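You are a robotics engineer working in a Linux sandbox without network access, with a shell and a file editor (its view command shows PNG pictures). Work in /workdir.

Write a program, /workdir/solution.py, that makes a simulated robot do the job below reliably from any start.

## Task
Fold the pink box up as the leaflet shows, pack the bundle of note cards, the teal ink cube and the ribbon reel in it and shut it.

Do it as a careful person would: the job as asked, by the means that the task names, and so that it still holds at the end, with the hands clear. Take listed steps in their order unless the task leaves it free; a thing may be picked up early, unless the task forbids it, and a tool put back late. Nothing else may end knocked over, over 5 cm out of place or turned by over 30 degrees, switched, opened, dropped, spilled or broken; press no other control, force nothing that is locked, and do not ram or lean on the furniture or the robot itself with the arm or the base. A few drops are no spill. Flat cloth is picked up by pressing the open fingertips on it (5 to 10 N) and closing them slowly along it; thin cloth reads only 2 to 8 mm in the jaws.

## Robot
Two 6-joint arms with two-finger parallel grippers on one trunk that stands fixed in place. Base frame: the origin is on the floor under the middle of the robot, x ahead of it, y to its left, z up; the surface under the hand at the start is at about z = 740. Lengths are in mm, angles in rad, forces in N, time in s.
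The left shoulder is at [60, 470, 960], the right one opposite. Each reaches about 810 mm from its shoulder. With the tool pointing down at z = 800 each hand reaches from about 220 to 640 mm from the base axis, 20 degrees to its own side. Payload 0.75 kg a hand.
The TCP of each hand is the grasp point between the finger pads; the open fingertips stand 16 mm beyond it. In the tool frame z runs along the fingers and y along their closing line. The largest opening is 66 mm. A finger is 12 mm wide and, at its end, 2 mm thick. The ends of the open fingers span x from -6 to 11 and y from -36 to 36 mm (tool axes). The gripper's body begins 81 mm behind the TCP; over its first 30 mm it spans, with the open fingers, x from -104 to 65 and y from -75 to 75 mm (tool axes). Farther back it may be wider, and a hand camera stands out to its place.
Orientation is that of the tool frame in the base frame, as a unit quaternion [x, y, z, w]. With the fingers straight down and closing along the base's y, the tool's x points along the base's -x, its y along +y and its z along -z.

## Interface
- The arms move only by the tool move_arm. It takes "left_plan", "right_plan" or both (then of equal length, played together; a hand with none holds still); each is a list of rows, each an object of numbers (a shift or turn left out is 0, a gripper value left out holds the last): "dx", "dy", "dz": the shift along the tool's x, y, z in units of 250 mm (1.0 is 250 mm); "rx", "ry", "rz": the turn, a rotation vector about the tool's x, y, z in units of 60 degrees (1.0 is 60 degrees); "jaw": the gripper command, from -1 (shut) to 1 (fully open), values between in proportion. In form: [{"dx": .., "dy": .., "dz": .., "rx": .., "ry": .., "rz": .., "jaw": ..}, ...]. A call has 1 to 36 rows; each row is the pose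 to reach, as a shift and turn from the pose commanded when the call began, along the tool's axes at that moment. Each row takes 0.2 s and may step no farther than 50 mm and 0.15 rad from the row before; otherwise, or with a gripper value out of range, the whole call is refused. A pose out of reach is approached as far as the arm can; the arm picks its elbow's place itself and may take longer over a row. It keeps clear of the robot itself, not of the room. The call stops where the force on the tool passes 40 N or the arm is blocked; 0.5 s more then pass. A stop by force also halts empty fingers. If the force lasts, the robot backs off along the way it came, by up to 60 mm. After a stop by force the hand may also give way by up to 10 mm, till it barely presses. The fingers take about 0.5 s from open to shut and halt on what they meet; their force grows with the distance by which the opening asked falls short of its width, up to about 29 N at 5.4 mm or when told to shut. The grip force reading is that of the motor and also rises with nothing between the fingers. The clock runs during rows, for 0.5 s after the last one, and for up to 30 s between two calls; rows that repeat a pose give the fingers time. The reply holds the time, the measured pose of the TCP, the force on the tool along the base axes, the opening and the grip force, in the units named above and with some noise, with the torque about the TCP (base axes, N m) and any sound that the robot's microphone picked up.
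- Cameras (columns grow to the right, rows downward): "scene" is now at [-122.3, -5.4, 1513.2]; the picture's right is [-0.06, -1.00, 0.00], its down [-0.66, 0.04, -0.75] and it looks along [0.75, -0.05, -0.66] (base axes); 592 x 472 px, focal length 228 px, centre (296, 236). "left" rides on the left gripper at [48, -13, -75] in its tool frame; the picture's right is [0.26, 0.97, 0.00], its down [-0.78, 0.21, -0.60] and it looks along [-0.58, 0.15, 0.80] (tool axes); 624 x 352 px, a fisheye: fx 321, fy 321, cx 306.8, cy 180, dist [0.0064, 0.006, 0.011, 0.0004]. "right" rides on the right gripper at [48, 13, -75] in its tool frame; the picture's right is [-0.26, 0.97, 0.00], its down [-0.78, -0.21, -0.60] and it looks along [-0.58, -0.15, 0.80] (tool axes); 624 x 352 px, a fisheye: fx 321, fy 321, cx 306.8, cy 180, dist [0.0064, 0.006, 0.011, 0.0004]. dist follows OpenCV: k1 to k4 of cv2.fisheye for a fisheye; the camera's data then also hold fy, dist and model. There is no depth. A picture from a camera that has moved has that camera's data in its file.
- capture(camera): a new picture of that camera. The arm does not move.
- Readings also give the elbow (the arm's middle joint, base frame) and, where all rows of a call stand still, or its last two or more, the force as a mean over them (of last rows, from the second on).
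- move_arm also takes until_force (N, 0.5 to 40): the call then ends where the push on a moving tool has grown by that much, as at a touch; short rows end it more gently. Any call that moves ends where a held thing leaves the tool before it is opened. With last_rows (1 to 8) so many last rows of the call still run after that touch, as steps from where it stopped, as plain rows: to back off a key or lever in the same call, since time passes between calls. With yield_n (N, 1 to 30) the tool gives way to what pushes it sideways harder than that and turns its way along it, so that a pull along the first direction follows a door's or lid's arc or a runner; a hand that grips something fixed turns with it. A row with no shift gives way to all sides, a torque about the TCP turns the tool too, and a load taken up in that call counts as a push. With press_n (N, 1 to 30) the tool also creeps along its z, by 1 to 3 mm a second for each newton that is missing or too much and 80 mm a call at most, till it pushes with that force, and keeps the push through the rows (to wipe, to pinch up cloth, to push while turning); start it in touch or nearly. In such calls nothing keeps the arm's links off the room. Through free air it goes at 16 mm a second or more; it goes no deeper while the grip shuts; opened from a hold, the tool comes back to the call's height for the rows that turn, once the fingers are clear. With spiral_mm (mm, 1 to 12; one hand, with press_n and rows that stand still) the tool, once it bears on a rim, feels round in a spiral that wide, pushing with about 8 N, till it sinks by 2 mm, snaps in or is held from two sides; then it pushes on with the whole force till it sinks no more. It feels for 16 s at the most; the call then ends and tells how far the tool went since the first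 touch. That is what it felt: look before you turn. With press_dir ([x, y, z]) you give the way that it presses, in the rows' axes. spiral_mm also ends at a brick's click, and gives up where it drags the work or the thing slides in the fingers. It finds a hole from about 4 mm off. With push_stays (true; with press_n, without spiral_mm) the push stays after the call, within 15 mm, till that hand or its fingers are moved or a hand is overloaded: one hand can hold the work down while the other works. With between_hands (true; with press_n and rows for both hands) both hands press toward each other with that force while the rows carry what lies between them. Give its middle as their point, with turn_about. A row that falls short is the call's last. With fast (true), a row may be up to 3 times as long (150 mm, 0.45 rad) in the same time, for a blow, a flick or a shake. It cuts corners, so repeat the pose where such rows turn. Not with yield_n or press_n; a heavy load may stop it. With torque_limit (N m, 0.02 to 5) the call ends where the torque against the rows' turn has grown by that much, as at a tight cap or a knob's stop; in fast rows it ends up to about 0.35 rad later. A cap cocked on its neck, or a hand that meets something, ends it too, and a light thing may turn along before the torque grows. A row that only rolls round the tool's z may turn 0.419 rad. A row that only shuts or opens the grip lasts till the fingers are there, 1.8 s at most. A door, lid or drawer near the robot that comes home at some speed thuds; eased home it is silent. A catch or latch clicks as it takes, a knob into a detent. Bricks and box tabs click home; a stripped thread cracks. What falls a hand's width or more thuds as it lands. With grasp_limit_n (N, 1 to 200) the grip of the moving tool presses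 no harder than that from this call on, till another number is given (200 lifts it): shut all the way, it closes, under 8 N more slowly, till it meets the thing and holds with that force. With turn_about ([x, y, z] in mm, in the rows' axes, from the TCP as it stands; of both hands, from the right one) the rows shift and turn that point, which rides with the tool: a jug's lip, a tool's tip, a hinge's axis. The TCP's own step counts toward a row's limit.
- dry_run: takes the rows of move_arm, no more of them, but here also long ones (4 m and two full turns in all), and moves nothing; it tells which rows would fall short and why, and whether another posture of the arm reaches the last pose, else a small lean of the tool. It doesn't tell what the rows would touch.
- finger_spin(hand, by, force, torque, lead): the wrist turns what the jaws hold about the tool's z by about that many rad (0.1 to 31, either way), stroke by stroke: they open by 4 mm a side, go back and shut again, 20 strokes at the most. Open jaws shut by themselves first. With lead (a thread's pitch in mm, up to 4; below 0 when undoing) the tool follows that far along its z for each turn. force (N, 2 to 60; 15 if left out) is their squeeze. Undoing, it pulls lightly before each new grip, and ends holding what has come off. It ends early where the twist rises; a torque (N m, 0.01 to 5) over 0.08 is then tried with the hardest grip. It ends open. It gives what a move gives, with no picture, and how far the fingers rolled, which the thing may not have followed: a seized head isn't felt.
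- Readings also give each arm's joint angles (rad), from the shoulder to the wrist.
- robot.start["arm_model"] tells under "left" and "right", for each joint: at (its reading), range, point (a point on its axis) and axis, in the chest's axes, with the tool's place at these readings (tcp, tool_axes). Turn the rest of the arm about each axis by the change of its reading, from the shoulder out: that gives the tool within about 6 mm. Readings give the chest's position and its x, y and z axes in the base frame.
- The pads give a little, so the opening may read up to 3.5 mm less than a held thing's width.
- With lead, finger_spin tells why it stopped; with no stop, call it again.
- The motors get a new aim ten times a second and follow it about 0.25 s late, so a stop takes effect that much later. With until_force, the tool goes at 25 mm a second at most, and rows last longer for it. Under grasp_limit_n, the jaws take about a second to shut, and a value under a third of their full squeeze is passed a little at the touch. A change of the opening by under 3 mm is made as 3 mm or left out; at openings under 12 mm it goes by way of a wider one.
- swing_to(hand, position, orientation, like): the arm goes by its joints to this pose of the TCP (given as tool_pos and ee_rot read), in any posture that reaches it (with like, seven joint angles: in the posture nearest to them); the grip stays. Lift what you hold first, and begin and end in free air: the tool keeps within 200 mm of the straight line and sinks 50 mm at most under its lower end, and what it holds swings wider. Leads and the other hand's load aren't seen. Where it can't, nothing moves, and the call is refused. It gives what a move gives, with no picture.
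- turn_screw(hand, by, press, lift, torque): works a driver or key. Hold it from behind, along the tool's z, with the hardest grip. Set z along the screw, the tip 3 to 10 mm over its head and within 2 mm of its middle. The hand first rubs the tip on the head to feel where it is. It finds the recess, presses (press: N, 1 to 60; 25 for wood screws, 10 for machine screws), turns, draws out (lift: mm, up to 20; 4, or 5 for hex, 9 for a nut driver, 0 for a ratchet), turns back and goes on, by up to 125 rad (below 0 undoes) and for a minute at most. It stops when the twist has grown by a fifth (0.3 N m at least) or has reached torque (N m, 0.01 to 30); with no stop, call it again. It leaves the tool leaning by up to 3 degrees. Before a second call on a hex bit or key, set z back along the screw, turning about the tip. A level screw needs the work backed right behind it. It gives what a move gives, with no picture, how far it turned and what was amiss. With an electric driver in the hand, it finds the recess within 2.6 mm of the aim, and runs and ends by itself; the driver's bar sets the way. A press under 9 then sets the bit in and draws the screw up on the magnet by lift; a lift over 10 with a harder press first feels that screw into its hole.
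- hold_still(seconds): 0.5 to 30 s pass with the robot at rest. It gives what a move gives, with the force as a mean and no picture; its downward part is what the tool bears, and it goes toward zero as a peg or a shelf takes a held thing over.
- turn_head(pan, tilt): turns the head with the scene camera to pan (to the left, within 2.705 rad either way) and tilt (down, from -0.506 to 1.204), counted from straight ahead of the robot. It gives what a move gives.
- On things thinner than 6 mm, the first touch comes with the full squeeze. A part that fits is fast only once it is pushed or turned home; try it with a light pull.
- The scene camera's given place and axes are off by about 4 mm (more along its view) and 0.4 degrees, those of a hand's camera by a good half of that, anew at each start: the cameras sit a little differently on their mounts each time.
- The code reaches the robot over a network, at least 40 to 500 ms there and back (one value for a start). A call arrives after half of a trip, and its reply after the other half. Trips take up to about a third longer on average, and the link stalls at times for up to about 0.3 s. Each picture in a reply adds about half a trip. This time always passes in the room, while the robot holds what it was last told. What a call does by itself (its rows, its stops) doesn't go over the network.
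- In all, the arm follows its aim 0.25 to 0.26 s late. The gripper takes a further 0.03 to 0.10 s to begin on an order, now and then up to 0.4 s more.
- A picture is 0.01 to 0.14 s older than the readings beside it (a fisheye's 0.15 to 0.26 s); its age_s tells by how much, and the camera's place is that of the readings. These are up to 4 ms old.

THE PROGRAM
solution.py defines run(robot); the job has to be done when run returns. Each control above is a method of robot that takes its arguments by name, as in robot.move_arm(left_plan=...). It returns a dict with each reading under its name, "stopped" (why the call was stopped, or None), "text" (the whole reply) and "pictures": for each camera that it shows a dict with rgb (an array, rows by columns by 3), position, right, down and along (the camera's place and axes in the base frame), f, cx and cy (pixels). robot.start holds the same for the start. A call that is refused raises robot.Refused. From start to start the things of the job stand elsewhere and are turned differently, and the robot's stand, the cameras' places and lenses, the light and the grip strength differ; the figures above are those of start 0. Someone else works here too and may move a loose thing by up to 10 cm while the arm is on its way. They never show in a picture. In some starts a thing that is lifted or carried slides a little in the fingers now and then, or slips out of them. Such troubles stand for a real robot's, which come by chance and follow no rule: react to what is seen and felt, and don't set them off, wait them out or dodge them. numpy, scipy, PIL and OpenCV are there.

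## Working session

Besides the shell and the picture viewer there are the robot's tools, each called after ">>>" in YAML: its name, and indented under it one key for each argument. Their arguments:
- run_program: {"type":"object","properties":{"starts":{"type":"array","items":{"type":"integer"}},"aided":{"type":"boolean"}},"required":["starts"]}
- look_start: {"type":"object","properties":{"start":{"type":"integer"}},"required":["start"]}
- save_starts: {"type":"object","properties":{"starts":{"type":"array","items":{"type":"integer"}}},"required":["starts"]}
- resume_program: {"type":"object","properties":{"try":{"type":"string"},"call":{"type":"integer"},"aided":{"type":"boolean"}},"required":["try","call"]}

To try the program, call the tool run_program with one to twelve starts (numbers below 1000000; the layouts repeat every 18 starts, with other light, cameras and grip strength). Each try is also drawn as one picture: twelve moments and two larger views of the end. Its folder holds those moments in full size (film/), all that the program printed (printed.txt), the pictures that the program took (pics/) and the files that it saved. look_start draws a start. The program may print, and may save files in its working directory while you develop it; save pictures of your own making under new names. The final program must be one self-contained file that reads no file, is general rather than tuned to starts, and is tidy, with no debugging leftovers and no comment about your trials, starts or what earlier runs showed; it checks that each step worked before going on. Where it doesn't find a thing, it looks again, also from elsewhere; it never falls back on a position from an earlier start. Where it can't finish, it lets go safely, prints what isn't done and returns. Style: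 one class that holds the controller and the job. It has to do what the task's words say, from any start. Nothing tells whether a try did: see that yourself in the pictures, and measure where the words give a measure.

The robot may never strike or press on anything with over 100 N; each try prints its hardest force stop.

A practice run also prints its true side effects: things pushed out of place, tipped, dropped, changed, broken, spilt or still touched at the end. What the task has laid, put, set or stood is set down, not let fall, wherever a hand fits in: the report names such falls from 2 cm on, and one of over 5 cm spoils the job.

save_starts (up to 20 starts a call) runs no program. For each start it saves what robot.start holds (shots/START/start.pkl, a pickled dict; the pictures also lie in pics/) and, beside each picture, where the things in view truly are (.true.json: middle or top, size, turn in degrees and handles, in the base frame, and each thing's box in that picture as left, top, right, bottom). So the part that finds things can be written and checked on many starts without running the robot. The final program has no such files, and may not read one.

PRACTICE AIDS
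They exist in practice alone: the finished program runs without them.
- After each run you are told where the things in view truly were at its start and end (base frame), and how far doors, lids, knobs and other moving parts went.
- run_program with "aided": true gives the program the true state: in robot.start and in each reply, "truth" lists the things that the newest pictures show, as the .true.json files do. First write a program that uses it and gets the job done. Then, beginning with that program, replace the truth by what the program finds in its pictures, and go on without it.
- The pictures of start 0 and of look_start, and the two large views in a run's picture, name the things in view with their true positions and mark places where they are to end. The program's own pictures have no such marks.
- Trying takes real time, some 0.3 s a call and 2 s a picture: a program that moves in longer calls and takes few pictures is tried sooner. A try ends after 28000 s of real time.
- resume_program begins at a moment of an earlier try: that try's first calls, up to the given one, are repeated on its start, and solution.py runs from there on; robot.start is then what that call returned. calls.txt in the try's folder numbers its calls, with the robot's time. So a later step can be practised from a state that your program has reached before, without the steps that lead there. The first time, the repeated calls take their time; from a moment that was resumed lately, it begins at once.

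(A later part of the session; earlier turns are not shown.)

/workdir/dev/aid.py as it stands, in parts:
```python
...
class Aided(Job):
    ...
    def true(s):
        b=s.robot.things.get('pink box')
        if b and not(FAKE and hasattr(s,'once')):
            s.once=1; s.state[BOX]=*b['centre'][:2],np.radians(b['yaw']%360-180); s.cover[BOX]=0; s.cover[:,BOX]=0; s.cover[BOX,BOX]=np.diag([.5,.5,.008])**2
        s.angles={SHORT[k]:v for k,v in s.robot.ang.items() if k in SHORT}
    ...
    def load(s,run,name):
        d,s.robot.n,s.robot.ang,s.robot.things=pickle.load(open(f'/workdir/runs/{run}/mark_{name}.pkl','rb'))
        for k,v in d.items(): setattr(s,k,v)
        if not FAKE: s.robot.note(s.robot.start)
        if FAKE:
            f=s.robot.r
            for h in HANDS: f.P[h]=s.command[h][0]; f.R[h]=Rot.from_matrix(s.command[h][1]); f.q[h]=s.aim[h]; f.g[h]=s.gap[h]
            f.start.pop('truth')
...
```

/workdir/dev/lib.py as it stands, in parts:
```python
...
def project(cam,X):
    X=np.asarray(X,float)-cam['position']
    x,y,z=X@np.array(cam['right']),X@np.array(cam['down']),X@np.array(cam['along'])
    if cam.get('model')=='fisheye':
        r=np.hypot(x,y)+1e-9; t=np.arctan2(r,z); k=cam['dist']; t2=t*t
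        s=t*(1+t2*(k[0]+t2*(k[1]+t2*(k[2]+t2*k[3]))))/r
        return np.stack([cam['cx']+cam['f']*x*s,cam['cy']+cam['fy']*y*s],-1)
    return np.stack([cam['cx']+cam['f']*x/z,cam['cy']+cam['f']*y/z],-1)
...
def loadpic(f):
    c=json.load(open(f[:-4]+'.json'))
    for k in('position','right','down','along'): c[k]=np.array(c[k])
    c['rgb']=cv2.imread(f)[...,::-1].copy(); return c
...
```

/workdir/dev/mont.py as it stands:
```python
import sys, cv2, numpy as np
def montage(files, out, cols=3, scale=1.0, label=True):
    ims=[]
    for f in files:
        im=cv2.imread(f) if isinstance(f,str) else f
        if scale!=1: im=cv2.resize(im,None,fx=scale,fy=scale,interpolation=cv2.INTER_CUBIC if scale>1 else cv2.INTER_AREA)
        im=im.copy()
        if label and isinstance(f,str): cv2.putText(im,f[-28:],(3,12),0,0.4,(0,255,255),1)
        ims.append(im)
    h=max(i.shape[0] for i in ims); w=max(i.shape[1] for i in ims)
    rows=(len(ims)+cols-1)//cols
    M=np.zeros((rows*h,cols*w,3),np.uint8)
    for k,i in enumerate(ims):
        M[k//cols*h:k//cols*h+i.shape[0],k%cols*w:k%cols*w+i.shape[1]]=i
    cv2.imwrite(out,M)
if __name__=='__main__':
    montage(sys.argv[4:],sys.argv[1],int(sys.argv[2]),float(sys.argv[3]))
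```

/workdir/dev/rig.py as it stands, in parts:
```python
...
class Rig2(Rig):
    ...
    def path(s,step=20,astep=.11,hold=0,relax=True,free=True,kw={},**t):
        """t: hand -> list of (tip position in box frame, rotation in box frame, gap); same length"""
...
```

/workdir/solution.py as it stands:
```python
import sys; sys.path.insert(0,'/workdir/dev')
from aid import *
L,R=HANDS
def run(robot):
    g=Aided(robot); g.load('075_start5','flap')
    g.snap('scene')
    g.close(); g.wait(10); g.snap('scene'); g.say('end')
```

```bash
cd /workdir; cat > /tmp/g.py <<'E'
import sys; sys.path.insert(0,'/workdir/dev')
from lib import *
import mont
ims=[]
for n in range(18):
    cam=loadpic(f'shots/{n}/pics/000_scene.png'); T={t['name']:t for t in json.load(open(f'shots/{n}/pics/000_scene.true.json'))['things']}
    b=T['order board']; c=b['centre']
    print(n,c[:2],b['yaw'],[(k[:4],T[k]['centre'][:2],T[k]['yaw']) for k in ('bundle of note cards','teal ink cube','ribbon reel') if k in T])
    X,Y=np.meshgrid(np.arange(c[0]+220,c[0]-200,-1.5),np.arange(c[1]+160,c[1]-160,-1.5),indexing='ij')
    uv=project(cam,np.stack([X,Y,0*X+765],-1)).astype(np.float32)
    ims.append(cv2.remap(cam['rgb'][...,::-1],uv[...,0],uv[...,1],cv2.INTER_CUBIC))
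mont.montage(ims,'dev/v/a.png',6)
E
python3 /tmp/g.py
```

```text
0 [520.0, 156.0] -103.0 [('bund', [596.0, 139.0], -103.0), ('teal', [506.0, 159.0], -103.0), ('ribb', [432.0, 176.0], -103.0)]Traceback (most recent call last):
  File "/tmp/g.py", line 7, in <module>
    b=T['order board']; c=b['centre']
      ~^^^^^^^^^^^^^^^
KeyError: 'order board'
```

View /workdir/dev/v/a.png

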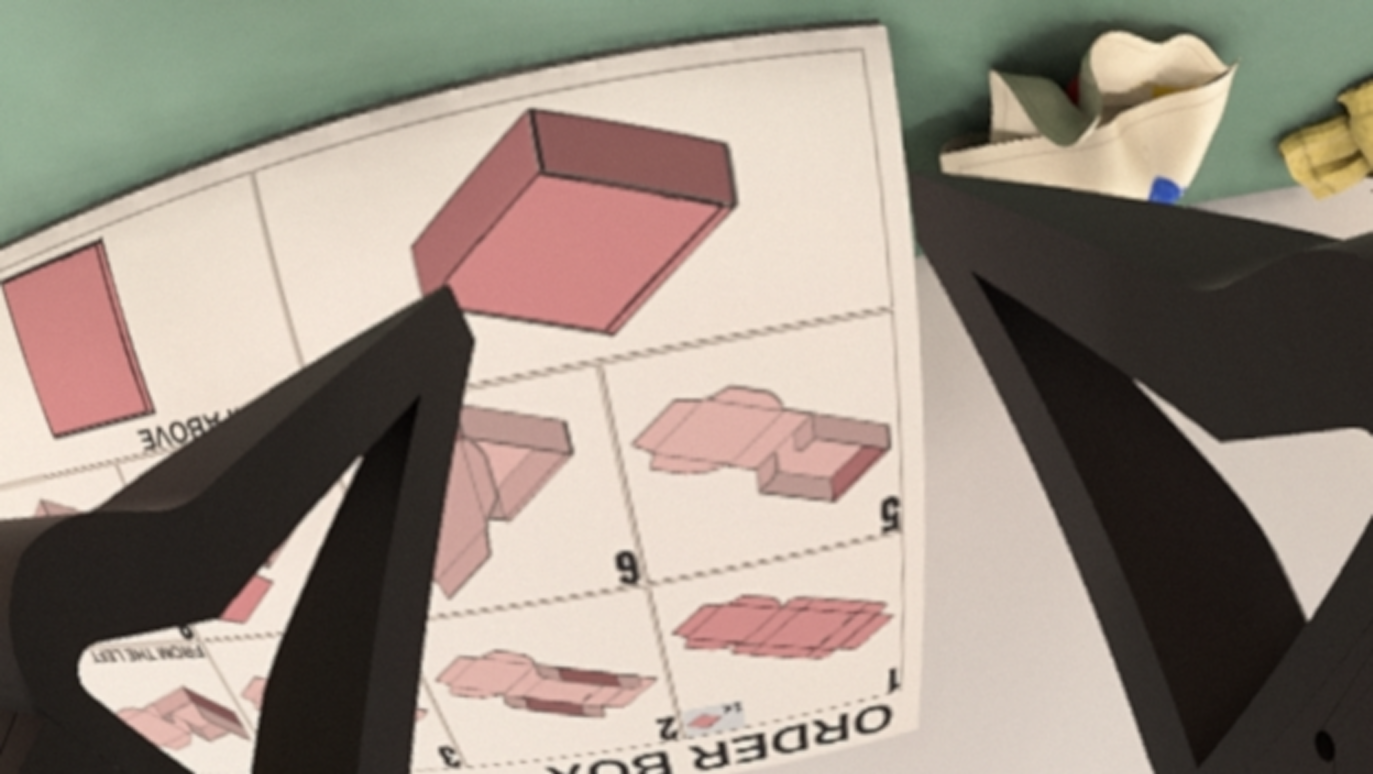

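```bash
cd /workdir && wc -l dev/*.py solution.py && cat dev/core.py
```

```text
   61 dev/aid.py
   15 dev/body.py
   49 dev/bundle.py
  464 dev/core.py
   50 dev/fake.py
   20 dev/fk.py
   59 dev/flat.py
   24 dev/ident.py
    5 dev/ident0.py
   33 dev/ident2.py
   12 dev/jerr.py
   74 dev/job.py
   20 dev/lay.py
  113 dev/lib.py
   17 dev/mont.py
   32 dev/play.py
   13 dev/rect.py
  108 dev/rig.py
   26 dev/seek.py
  376 dev/steps.py
   13 dev/t1.py
   14 dev/t_cal.py
   46 dev/t_fing.py
   14 dev/top.py
    7 solution.py
 1665 total
import re

import cv2
import numpy as np
from scipy.spatial.transform import Rotation as Rot

LEFT, RIGHT = HANDS = ('left', 'right')
TABLE = 740.0
CARD = 3.0
OPEN = 66.0
FREE = (0, 0, 0)

# Arm: moving joints, and how far each one trails its command (rad).
JOINTS = [0, 1, 3, 4, 5, 6]
SAG = np.array([0, -3.3, -1.5, -7, -4, 0]) / 1e3            # per N m of weight
PLAY = np.array([2.8, 9.5, 4.5, 3.1, 3.2, 3.8]) / 1e3       # by friction
LOAD_PLAY = np.array([0, 1.65, 1.1, 0, 0, 0]) / 1e3         # more friction per N m
GIVE = np.array([6, 3.8, 3, 28, 8, 28]) / 1e3               # per N m of push

# The blank lying flat: u across, v towards the front wall, origin amid the floor.
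# Each panel: parent, hinge axis ('u' or 'v' is constant along it), hinge place, outline.
def both(half):
    return half + [(-u, v) for u, v in half[::-1]]


PANELS = {
    'floor': (None, 'v', 0, both([(91.5, 81.6), (91.5, -81.6)])),
    'front': ('floor', 'v', 81.6, both([(93, 134.8), (93, 81.6)])),
    'rim': ('front', 'v', 134.8, both([(90, 141.4), (90, 134.8)])),
    'inner': ('rim', 'v', 141.4, both([(33, 194), (35, 197), (66, 197), (68, 194), (85.5, 194), (89, 141.4)])),
    'back': ('floor', 'v', -81.6, both([(90, -81.6), (90, -134.8)])),
    'lid': ('back', 'v', -134.8, both([(87.5, -134.8), (87.5, -288.5)])),
    'flap': ('lid', 'v', -288.5, both([(82, -288.5), (71, -333)])),
}
for su in (1, -1):
    PANELS['side', su] = ('floor', 'u', su * 91.5, [(su * u, v) for u, v in [
        (91.5, 79.5), (145, 79.5), (145, -79.5), (91.5, -79.5)]])
    PANELS['wing', su] = ('lid', 'u', su * 87.3, [(su * u, v) for u, v in [
        (87.3, -143), (98, -147), (108, -155), (120, -170), (132, -191), (132, -265), (87.3, -281)]])
    for sv in (1, -1):
        PANELS['ear', su, sv] = (('side', su), 'v', sv * 78.2, [(su * u, sv * v) for u, v in [
            (94.5, 78.2), (94.5, 139.5), (133, 139.5), (143, 118), (143, 78.2)]])

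# Layout of the estimated quantities: box pose, joint offsets, camera mounts.
BOX = slice(0, 3)
OFFSET = {LEFT: slice(3, 9), RIGHT: slice(15, 21)}
MOUNT = {LEFT: slice(9, 15), RIGHT: slice(21, 27), 'scene': slice(27, 33)}
ARM_SPREAD = [.02, .02, .03, .05, .04, .05] + [2.5, 2.5, 2.5] + [.004] * 3
SPREAD = np.array([30, 30, .15] + ARM_SPREAD * 2 + [4, 4, 5] + [.007] * 3)
SHAKE = np.array([.4] * 3 + [.002] * 3)


class Trouble(Exception):
    """A step did not go as it should."""


def turn(axis, degrees):
    return Rot.from_euler(axis, degrees, degrees=True).as_matrix()


def spin(vector):
    return cv2.Rodrigues(np.asarray(vector, float))[0]


def log(rotation):
    return Rot.from_matrix(rotation).as_rotvec()


def tool(to_v=0, to_u=0, roll=0):
    """Fingers down, rolled about the upright, the tips then leant towards +v and +u."""
    return turn('x', to_v) @ turn('y', -to_u) @ turn('z', roll) @ np.diag([-1., 1, -1])


def cos_sin(degrees):
    return np.cos(np.radians(degrees)), np.sin(np.radians(degrees))


def project(cam, points):
    x, y, z = ((np.asarray(points, float) - cam['position']) @ cam['axes']).T
    if cam.get('model') != 'fisheye':
        return np.stack([cam['cx'] + cam['f'] * x / z, cam['cy'] + cam['f'] * y / z], -1)
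    radius = np.hypot(x, y) + 1e-9
    angle = np.minimum(np.arctan2(radius, z), 1.6)
    scale = angle * np.polyval([*cam['dist'][::-1], 1], angle ** 2) / radius
    return np.stack([cam['cx'] + cam['f'] * x * scale, cam['cy'] + cam['fy'] * y * scale], -1)


def sample(image, pixels):
    x, y = np.moveaxis(pixels, -1, 0).astype(np.float32)
    return cv2.remap(image.astype(np.float32), x, y, cv2.INTER_LINEAR)


def along_outline(outline, spacing=5):
    """Points on a closed outline, with the outward normal at each."""
    corners = np.array(outline, float)
    sides = np.roll(corners, -1, 0) - corners
    sense = np.sign(np.sum(corners[:, 0] * sides[:, 1] - corners[:, 1] * sides[:, 0]))
    points, normals = [], []
    for corner, side in zip(corners, sides):
        length = np.linalg.norm(side)
        count = max(1, int(length / spacing))
        points += [corner + side * k / count for k in range(count)]
        normals += [sense * np.array([side[1], -side[0]]) / length * (k > 0) for k in range(count)]
    return np.pad(points, ((0, 0), (0, 1))), np.pad(normals, ((0, 0), (0, 1)))


OUTLINES = {name: along_outline(panel[3]) for name, panel in PANELS.items()}


def fold(angles):
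    """Rotation and shift that take each panel from the flat blank to its place in the box frame."""
    frames = {None: (np.eye(3), np.array([0, 0, CARD / 2]))}
    for name, (parent, across, place, _) in PANELS.items():
        angle = np.radians(angles.get(name, 0)) * np.sign(place)
        hinge, axis = ((place, 0, 0), (0, -angle, 0)) if across == 'u' else ((0, place, 0), (angle, 0, 0))
        rotation, shift = frames[parent]
        own = rotation @ spin(axis)
        frames[name] = (own, shift + (rotation - own) @ hinge)
    return frames


class Packer:
    def __init__(self, robot):
        self.robot = robot
        self.reading = robot.start
        self.arm = {}
        for hand in HANDS:
            model = robot.start['arm_model'][hand]
            chest = np.array(robot.start['chest position'])
            arm = {key: np.array(model[key])[JOINTS] for key in ('at', 'range', 'point', 'axis')}
            arm['axis'] /= np.linalg.norm(arm['axis'], axis=1, keepdims=True)
            arm['point'] += chest
            arm['tcp'] = model['tcp'] + chest
            arm['tool'] = Rot.from_matrix(np.array(model['tool_axes']).T).as_matrix()
            self.arm[hand] = arm
        self.state = np.zeros(len(SPREAD))
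        self.cover = np.diag(SPREAD ** 2)
        self.angles = {}
        self.clicks = 0
        self.command = {hand: (self.read_pose(hand)[0] + (0, 0, 2.5), tool()) for hand in HANDS}
        self.gap = {hand: OPEN for hand in HANDS}
        self.finger = {hand: 0 for hand in HANDS}
        self.squeeze = {hand: 0 for hand in HANDS}
        self.push = {hand: np.zeros(3) for hand in HANDS}
        self.lead = {hand: np.zeros((2, 6)) for hand in HANDS}
        self.aim = {hand: self.joints(hand) for hand in HANDS}

    # ------------------------------------------------------------------ kinematics

    def chain(self, hand, q):
        """Place and axes of the tool, and a point and the direction of each joint's axis."""
        arm = self.arm[hand]
        rotation, shift, points, axes = np.eye(3), np.zeros(3), [], []
        for point, axis, angle in zip(arm['point'], arm['axis'], q - arm['at']):
            points.append(rotation @ point + shift)
            axes.append(rotation @ axis)
            step = spin(axes[-1] * angle)
            rotation, shift = step @ rotation, step @ (shift - points[-1]) + points[-1]
        return rotation @ arm['tcp'] + shift, rotation @ arm['tool'], np.array(points), np.array(axes)

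    def solve(self, hand, place, rotation, q):
        """Joint angles near q for a pose of the tool, or None where it is out of reach."""
        for _ in range(60):
            now, axes_now, points, axes = self.chain(hand, q)
            error = np.r_[place - now, 200 * log(rotation @ axes_now.T)]
            if np.linalg.norm(error) < .05:
                break
            slope = np.vstack([np.cross(axes, now - points).T, 200 * axes.T])
            step = np.linalg.solve(slope.T @ slope + 25 * np.eye(6), slope.T @ error)
            q = np.clip(q + step * min(1, .3 / np.abs(step).max()), *self.arm[hand]['range'].T)
        return q if np.linalg.norm(error) < 1 else None

    def read_pose(self, hand):
        return np.array(self.reading[hand + '_tool_pos']), Rot.from_quat(self.reading[hand + '_ee_rot']).as_matrix()

    def joints(self, hand):
        """The joint angles that the motors read."""
        q = np.array(self.reading[hand + '_joint angles'])[JOINTS]
        exact = self.solve(hand, *self.read_pose(hand), q)
        return q if exact is None else exact

    def box_frame(self, state=None):
        x, y, yaw = (self.state if state is None else state)[BOX]
        return np.array([x, y, TABLE]), spin((0, 0, yaw))

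    def tip_offset(self, hand, gap):
        """The working point: between the fingertips, or the inner edge of one of them."""
        return np.array([3, self.finger[hand] * max(gap, 0) / 2, 16])

    def tip_pose(self, hand, q, gap, state=None):
        """Working point and axes of the tool in the box frame, for motor angles q."""
        state = self.state if state is None else state
        place, rotation = self.chain(hand, q + state[OFFSET[hand]])[:2]
        origin, box = self.box_frame(state)
        return (place + rotation @ self.tip_offset(hand, gap) - origin) @ box, box.T @ rotation

    def tip(self, hand):
        return self.tip_pose(hand, self.joints(hand), self.reading[hand + '_finger_gap'])[0]

    def motor_angles(self, hand, tip, rotation, gap, near):
        origin, box = self.box_frame()
        place = origin + box @ (tip - rotation @ self.tip_offset(hand, gap))
        offset = self.state[OFFSET[hand]]
        q = self.solve(hand, place, box @ rotation, near + offset)
        return None if q is None else q - offset

    def overdrive(self, hand, q, going, tip_push):
        """The pose to command so that the soft joints get to q and give the push asked."""
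        place, _, points, axes = self.chain(hand, q)
        masses = ((.8, (points[1] + points[2]) / 2, 1), (.5, (points[2] + points[4]) / 2, 2),
                  (.9, .6 * points[4] + .4 * place, 5))

        def torque(point, force):
            return (np.cross(point - points, force) * axes).sum(1) / 1e3

        weight = sum(torque(point, (0, 0, -9.81 * mass)) * (np.arange(6) <= last) for mass, point, last in masses)
        work = torque(place, self.box_frame()[1] @ tip_push)
        back, forth = self.lead[hand]
        return self.chain(hand, q + GIVE * work + SAG * weight + going * (PLAY + LOAD_PLAY * np.abs(weight - work))
                          + back + (forth - back) * (going + 1) / 2)[:2]

    # ------------------------------------------------------------------ motion

    def move(self, step=20, dwell=1, **routes):
        """Runs routes of (tip, axes, gap, push) in the box frame; what is None or left out stays."""
        stations = {hand: [] for hand in routes}
        last = {hand: (*self.tip_pose(hand, self.aim[hand], self.gap[hand]), self.gap[hand], self.push[hand])
                for hand in routes}
        for legs in zip(*routes.values()):
            ends = {hand: [old if new is None else np.array(new, float)
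                           for old, new in zip(last[hand], [*leg, None, None, None])]
                    for hand, leg in zip(routes, legs)}
            count = int(np.ceil(max(max(np.linalg.norm(end[0] - last[hand][0]) / step,
                                        np.linalg.norm(log(last[hand][1].T @ end[1])) / .11,
                                        np.linalg.norm(end[3] - last[hand][3]) / 4, 1)
                                    for hand, end in ends.items())))
            for hand, (tip, axes, gap, push) in ends.items():
                tip0, axes0, gap0, push0 = last[hand]
                stations[hand] += [(tip0 + (tip - tip0) * t, axes0 @ spin(log(axes0.T @ axes) * t),
                                    gap0 + (gap - gap0) * t, push0 + (push - push0) * t)
                                   for t in np.arange(1, count + 1) / count]
            last = ends
        plans, aims, going = {}, {}, {}
        for hand, route in stations.items():
            plans[hand], going[hand] = [], np.zeros(6)
            q = self.aim[hand] if self.push[hand].any() else self.joints(hand)
            for tip, axes, gap, push in route + route[-1:] * dwell:
                before, q = q, self.motor_angles(hand, tip, axes, gap, q)
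                if q is None:
                    raise Trouble(f'the {hand} hand cannot reach {tip.round()}')
                going[hand] = np.clip(going[hand] + (q - before) / .002, -1, 1)
                plans[hand].append((*self.overdrive(hand, q, going[hand], push), gap))
            plans[hand].append((*self.overdrive(hand, q, going[hand] * push.any(), push), gap))
            aims[hand] = q
        for hand in routes:
            self.aim[hand], self.gap[hand], self.push[hand] = aims[hand], last[hand][2], last[hand][3]
        self.play(plans)
        for hand in routes:
            if not self.push[hand].any():
                lag = np.clip(aims[hand] - self.joints(hand), -.01, .01) * (np.abs(going[hand]) > .9)
                self.lead[hand] += lag * np.array([.3 - .15 * going[hand], .3 + .15 * going[hand]])

    def play(self, plans):
        """Sends commanded poses as rows, splitting steps that would be too long."""
        rows = {hand: [self.command[hand]] for hand in plans}
        sources = []
        for index, poses in enumerate(zip(*plans.values())):
            steps = [(rows[hand][-1], place - rows[hand][-1][0], log(rows[hand][-1][1].T @ axes), gap)
                     for hand, (place, axes, gap) in zip(plans, poses)]
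            count = 1 + int(max(max(np.linalg.norm(shift) / 48, np.linalg.norm(twist) / .145)
                                for _, shift, twist, _ in steps))
            sources += [index] * count
            for hand, (row, shift, twist, gap) in zip(plans, steps):
                rows[hand] += [(row[0] + shift * t, row[1] @ spin(twist * t), gap)
                               for t in np.arange(1, count + 1) / count]
        for first in range(0, len(sources), 36):
            call = {}
            for hand in plans:
                place0, axes0 = self.command[hand]
                part = rows[hand][first + 1:first + 37]
                call[hand + '_plan'] = [dict(zip(('dx', 'dy', 'dz', 'rx', 'ry', 'rz', 'jaw'), np.r_[
                    (place - place0) @ axes0 / 250, log(axes0.T @ axes) / np.radians(60),
                    -1 if self.squeeze[hand] else np.clip(2 * gap / OPEN - 1, -1, 1)].tolist())) for place, axes, gap in part]
                self.command[hand] = part[-1][:2]
            self.reading = self.robot.move_arm(**call, grasp_limit_n=max(self.squeeze[hand] for hand in plans) or 200)
            self.clicks += self.reading['text'].count('click')
            why = self.reading['stopped'] or ''
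            if why or 'out of reach' in self.reading['text']:
                rest = {hand: plans.get(hand) or [(*self.command[hand], self.gap[hand])] * len(plans[next(iter(plans))])
                        for hand in (HANDS if why else plans)}
                for hand in rest:
                    self.command[hand] = self.read_pose(hand)
                row = re.search(r'row (\d+) \((\w+) hand', why)
                if 'left the tool' in why and row and not self.squeeze[row[2]]:
                    return self.play({hand: plan[sources[first + int(row[1]) - 1]:] for hand, plan in rest.items()})
                for hand in rest:
                    self.aim[hand], self.push[hand], self.lead[hand] = self.joints(hand), np.zeros(3), np.zeros((2, 6))
                raise Trouble(why or 'a pose was out of reach')

    def grip(self, hand, gap, squeeze=0):
        """Sets the opening at once, or shuts the fingers with a limited force."""
        self.gap[hand], self.squeeze[hand] = gap, squeeze
        self.play({hand: [(*self.command[hand], gap)] * 2})

    def go(self, hand, *legs, **how):
        self.move(**{hand: legs}, **how)

    def wait(self, seconds):
        self.reading = self.robot.hold_still(seconds=seconds)

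    def posture(self, hand, tip, axes, gap=OPEN):
        """Motor angles for a pose with the wrist unflipped and room to spare, or None."""
        for roll in (0, -2, 2):
            q = self.motor_angles(hand, np.array(tip, float), axes, gap, np.array([self.aim[hand][0], .6, 1, 0, 1.5, roll]))
            if q is not None and q[1] < 1.17 and q[2] > .25 and abs(q[3]) < 1.5 and q[4] > 0:
                return q
        return None

    def rise(self, hand, height):
        u, v, z = self.tip(hand)
        self.go(hand, ((u, v, z), None, None, FREE), ((u, v, max(z, height)),))

    def travel(self, hand, tip, axes, gap=None, over=80):
        """Goes to a pose through the free air, turning the wrist the way that its range allows."""
        if self.tip(hand)[2] < over - 5:
            self.rise(hand, over)
        gap = self.gap[hand] if gap is None else gap
        above = (*tip[:2], max(tip[2], over))
        start, end = self.joints(hand), self.posture(hand, above, axes, gap)
        if end is None:
            raise Trouble(f'the {hand} hand cannot reach {np.round(tip)}')
        legs = []
        for t in np.linspace(0, 1, 2 + int(np.abs(end - start).max() / .1))[1:]:
            point, turned = self.tip_pose(hand, start + (end - start) * t, gap)
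            legs.append(((*point[:2], max(point[2], over)), turned, gap))
        self.go(hand, *legs, (tip, axes), step=35, dwell=2)

    def clearance(self, hand, q, state=None):
        """Height of the lowest corner of the fingertips over the table."""
        gap = self.reading[hand + '_finger_gap']
        tip, axes = self.tip_pose(hand, q, gap, state)
        middle = tip - axes[:, 1] * self.finger[hand] * gap / 2
        return middle[2] - 5 * abs(axes[2, 0]) - (gap / 2 + 1.7) * abs(axes[2, 1])

    def land(self, hand, u, v, height=0, force=5):
        """Feels down for a surface of known height and refines the arm's model; returns the tip's height."""
        self.go(hand, ((u, v, height + 10), None, None, FREE))
        aim = height + self.tip(hand)[2] - self.clearance(hand, self.joints(hand)) - 2
        for _ in range(8):
            self.go(hand, ((u, v, aim), None, None, (0, 0, -force)), step=3)
            if self.tip(hand)[2] > aim + 1:
                break
            aim = self.tip(hand)[2] - 3
        else:
            raise Trouble(f'the {hand} hand felt no surface')
        q = self.joints(hand)
        miss = self.clearance(hand, q) - height
        self.info = round(miss, 1)
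        slope = np.array([self.clearance(hand, q, self.state + d) - height - miss
                          for d in np.diag(SPREAD / 100)]) / (SPREAD / 100)
        doubt = slope @ self.cover @ slope + .7 ** 2
        if miss ** 2 < 16 * doubt:
            gain = self.cover @ slope / doubt
            self.state, self.cover = self.state - gain * miss, self.cover - np.outer(gain, slope @ self.cover)
        return self.tip(hand)[2]

    # ------------------------------------------------------------------ sight

    def picture(self, name):
        """A new picture with its camera and colour classes."""
        return self.prepare(name, self.robot.capture(camera=name)['pictures'][name])

    def prepare(self, name, shot):
        cam = dict(shot, name=name, position=np.array(shot['position']),
                   axes=np.array([shot[key] for key in ('right', 'down', 'along')]).T)
        if name in HANDS:
            cam['q'] = self.joints(name)
        red, green, blue = cv2.split(cv2.GaussianBlur(shot['rgb'].astype(np.float32), (0, 0), .7))
        light = red + green + blue + 1
        cam['rose'] = red + blue - 2 * green
        dark = (light < .4 * np.percentile(light, 80)).astype(np.uint8)
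        bulk = cv2.morphologyEx(dark, cv2.MORPH_OPEN, np.ones((7, 7), np.uint8))
        cam['clear'] = cv2.dilate(bulk, np.ones((7, 7), np.uint8)) == 0
        cam['pink'] = (cam['rose'] > .07 * light) & (dark == 0)
        return cam

    def true_camera(self, cam, state, shake=np.zeros(6)):
        """The camera where the estimated joint offsets and mount put it, in the box frame."""
        name = cam['name']
        mount = state[MOUNT[name]] + shake
        position, axes, frame = cam['position'], cam['axes'], cam['axes']
        if name in HANDS:
            read, read_axes = self.chain(name, cam['q'])[:2]
            place, frame = self.chain(name, cam['q'] + state[OFFSET[name]])[:2]
            position, axes = place + frame @ read_axes.T @ (position - read), frame @ read_axes.T @ axes
        origin, box = self.box_frame(state)
        return dict(cam, position=(position + frame @ mount[:3] - origin) @ box, axes=box.T @ axes @ spin(mount[3:]))

    @staticmethod
    def faces(cam, angles):
        """For each panel the outline that faces the camera, its outward normals and the outline behind."""
        result = {}
        for name, (rotation, shift) in fold(angles).items():
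            if name:
                points, normals = OUTLINES[name]
                points = points @ rotation.T + shift
                half = rotation[:, 2] * CARD / 2 * np.sign((cam['position'] - points[0]) @ rotation[:, 2])
                result[name] = (points + half, normals @ rotation.T, points - half)
        return result

    def draw(self, cam, angles):
        """Where the picture should show the pink faces of the card."""
        mask = np.zeros(cam['pink'].shape, np.uint8)
        for face, _, _ in self.faces(cam, angles).values():
            cv2.fillPoly(mask, [np.round(project(cam, face) * 8).astype(np.int32)], 1, shift=3)
        return mask

    def fit(self, cam, loose=(), reach=(25, 15, 10, 6, 4, 4)):
        """Matches the card's outline to a picture; updates the estimate and the angles of the loose panels."""
        size = len(self.state)
        prior = np.r_[self.state, np.zeros(6), [self.angles.get(name, 0) for name in loose]]
        spread = np.r_[SHAKE, [15] * len(loose)]
        known = np.diag(np.r_[np.zeros(size), spread ** -2.])
        known[:size, :size] = np.linalg.inv(self.cover)
        nudges = np.diag(np.r_[SPREAD, spread] / 100)

        def view(x):
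            return (self.true_camera(cam, x[:size], x[size:size + 6]),
                    {**self.angles, **dict(zip(loose, x[size + 6:]))})

        def outline(x, outward=0):
            eye, angles = view(x)
            return project(eye, np.vstack([face + outward * out for face, out, _ in self.faces(eye, angles).values()]))

        x = prior
        for radius in reach:
            pixels = outline(x)
            outward = outline(x, 1) - pixels
            across = (np.roll(pixels, -1, 0) - pixels) @ [[0, 1], [-1, 0]]
            across *= (np.sign((across * outward).sum(1)) / (np.linalg.norm(across, axis=1) + 1e-9))[:, None]
            beside = pixels[:, None] + across[:, None] * np.array([[-3.], [3]])
            drawn = sample(self.draw(*view(x)), beside)
            due = (drawn[:, 0] > .9) & (drawn[:, 1] < .1) & (sample(cam['clear'], beside).min(1) > .9)
            steps = np.arange(-radius - 3, radius + 3.1, .5)
            lines = pixels[:, None] + across[:, None] * steps[:, None]
            rose, pink, clear = (sample(cam[key], lines) for key in ('rose', 'pink', 'clear'))
            drop = (rose[:, 4:-8] - rose[:, 8:-4]).clip(0)
            score = drop * (pink[:, :-12] > .9) * (pink[:, 12:] < .1) * (clear[:, 12:] > .9)
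            weight = drop ** 2 * (np.abs(np.arange(score.shape[1]) - score.argmax(1)[:, None]) <= 3)
            found = pixels + across * (weight @ steps[6:-6] / (weight.sum(1) + 1e-9))[:, None]
            seen = due & (score.max(1) > 15)
            slope = np.array([((outline(x + d) - pixels) * across).sum(1)[seen] / d.sum() for d in nudges]).T
            for _ in range(4):
                miss = ((outline(x) - found) * across).sum(1)[seen]
                trust = .5 / (1 + (miss / (radius / 6)) ** 2)
                total = known + slope.T @ (slope * trust[:, None])
                x = x - np.linalg.solve(total, slope.T @ (trust * miss) + known @ (x - prior))
        matched = int((np.abs(miss) < 1.5).sum())
        self.info = (matched, int(due.sum()), round(float(np.sqrt((x - prior) @ known @ (x - prior))), 1))
        self.shown = (pixels, found, due, seen)
        if matched < 15 or matched < .6 * due.sum():
            return False
        self.state, self.cover, self.angles = x[:size], np.linalg.inv(total)[:size, :size], view(x)[1]
        return True
```

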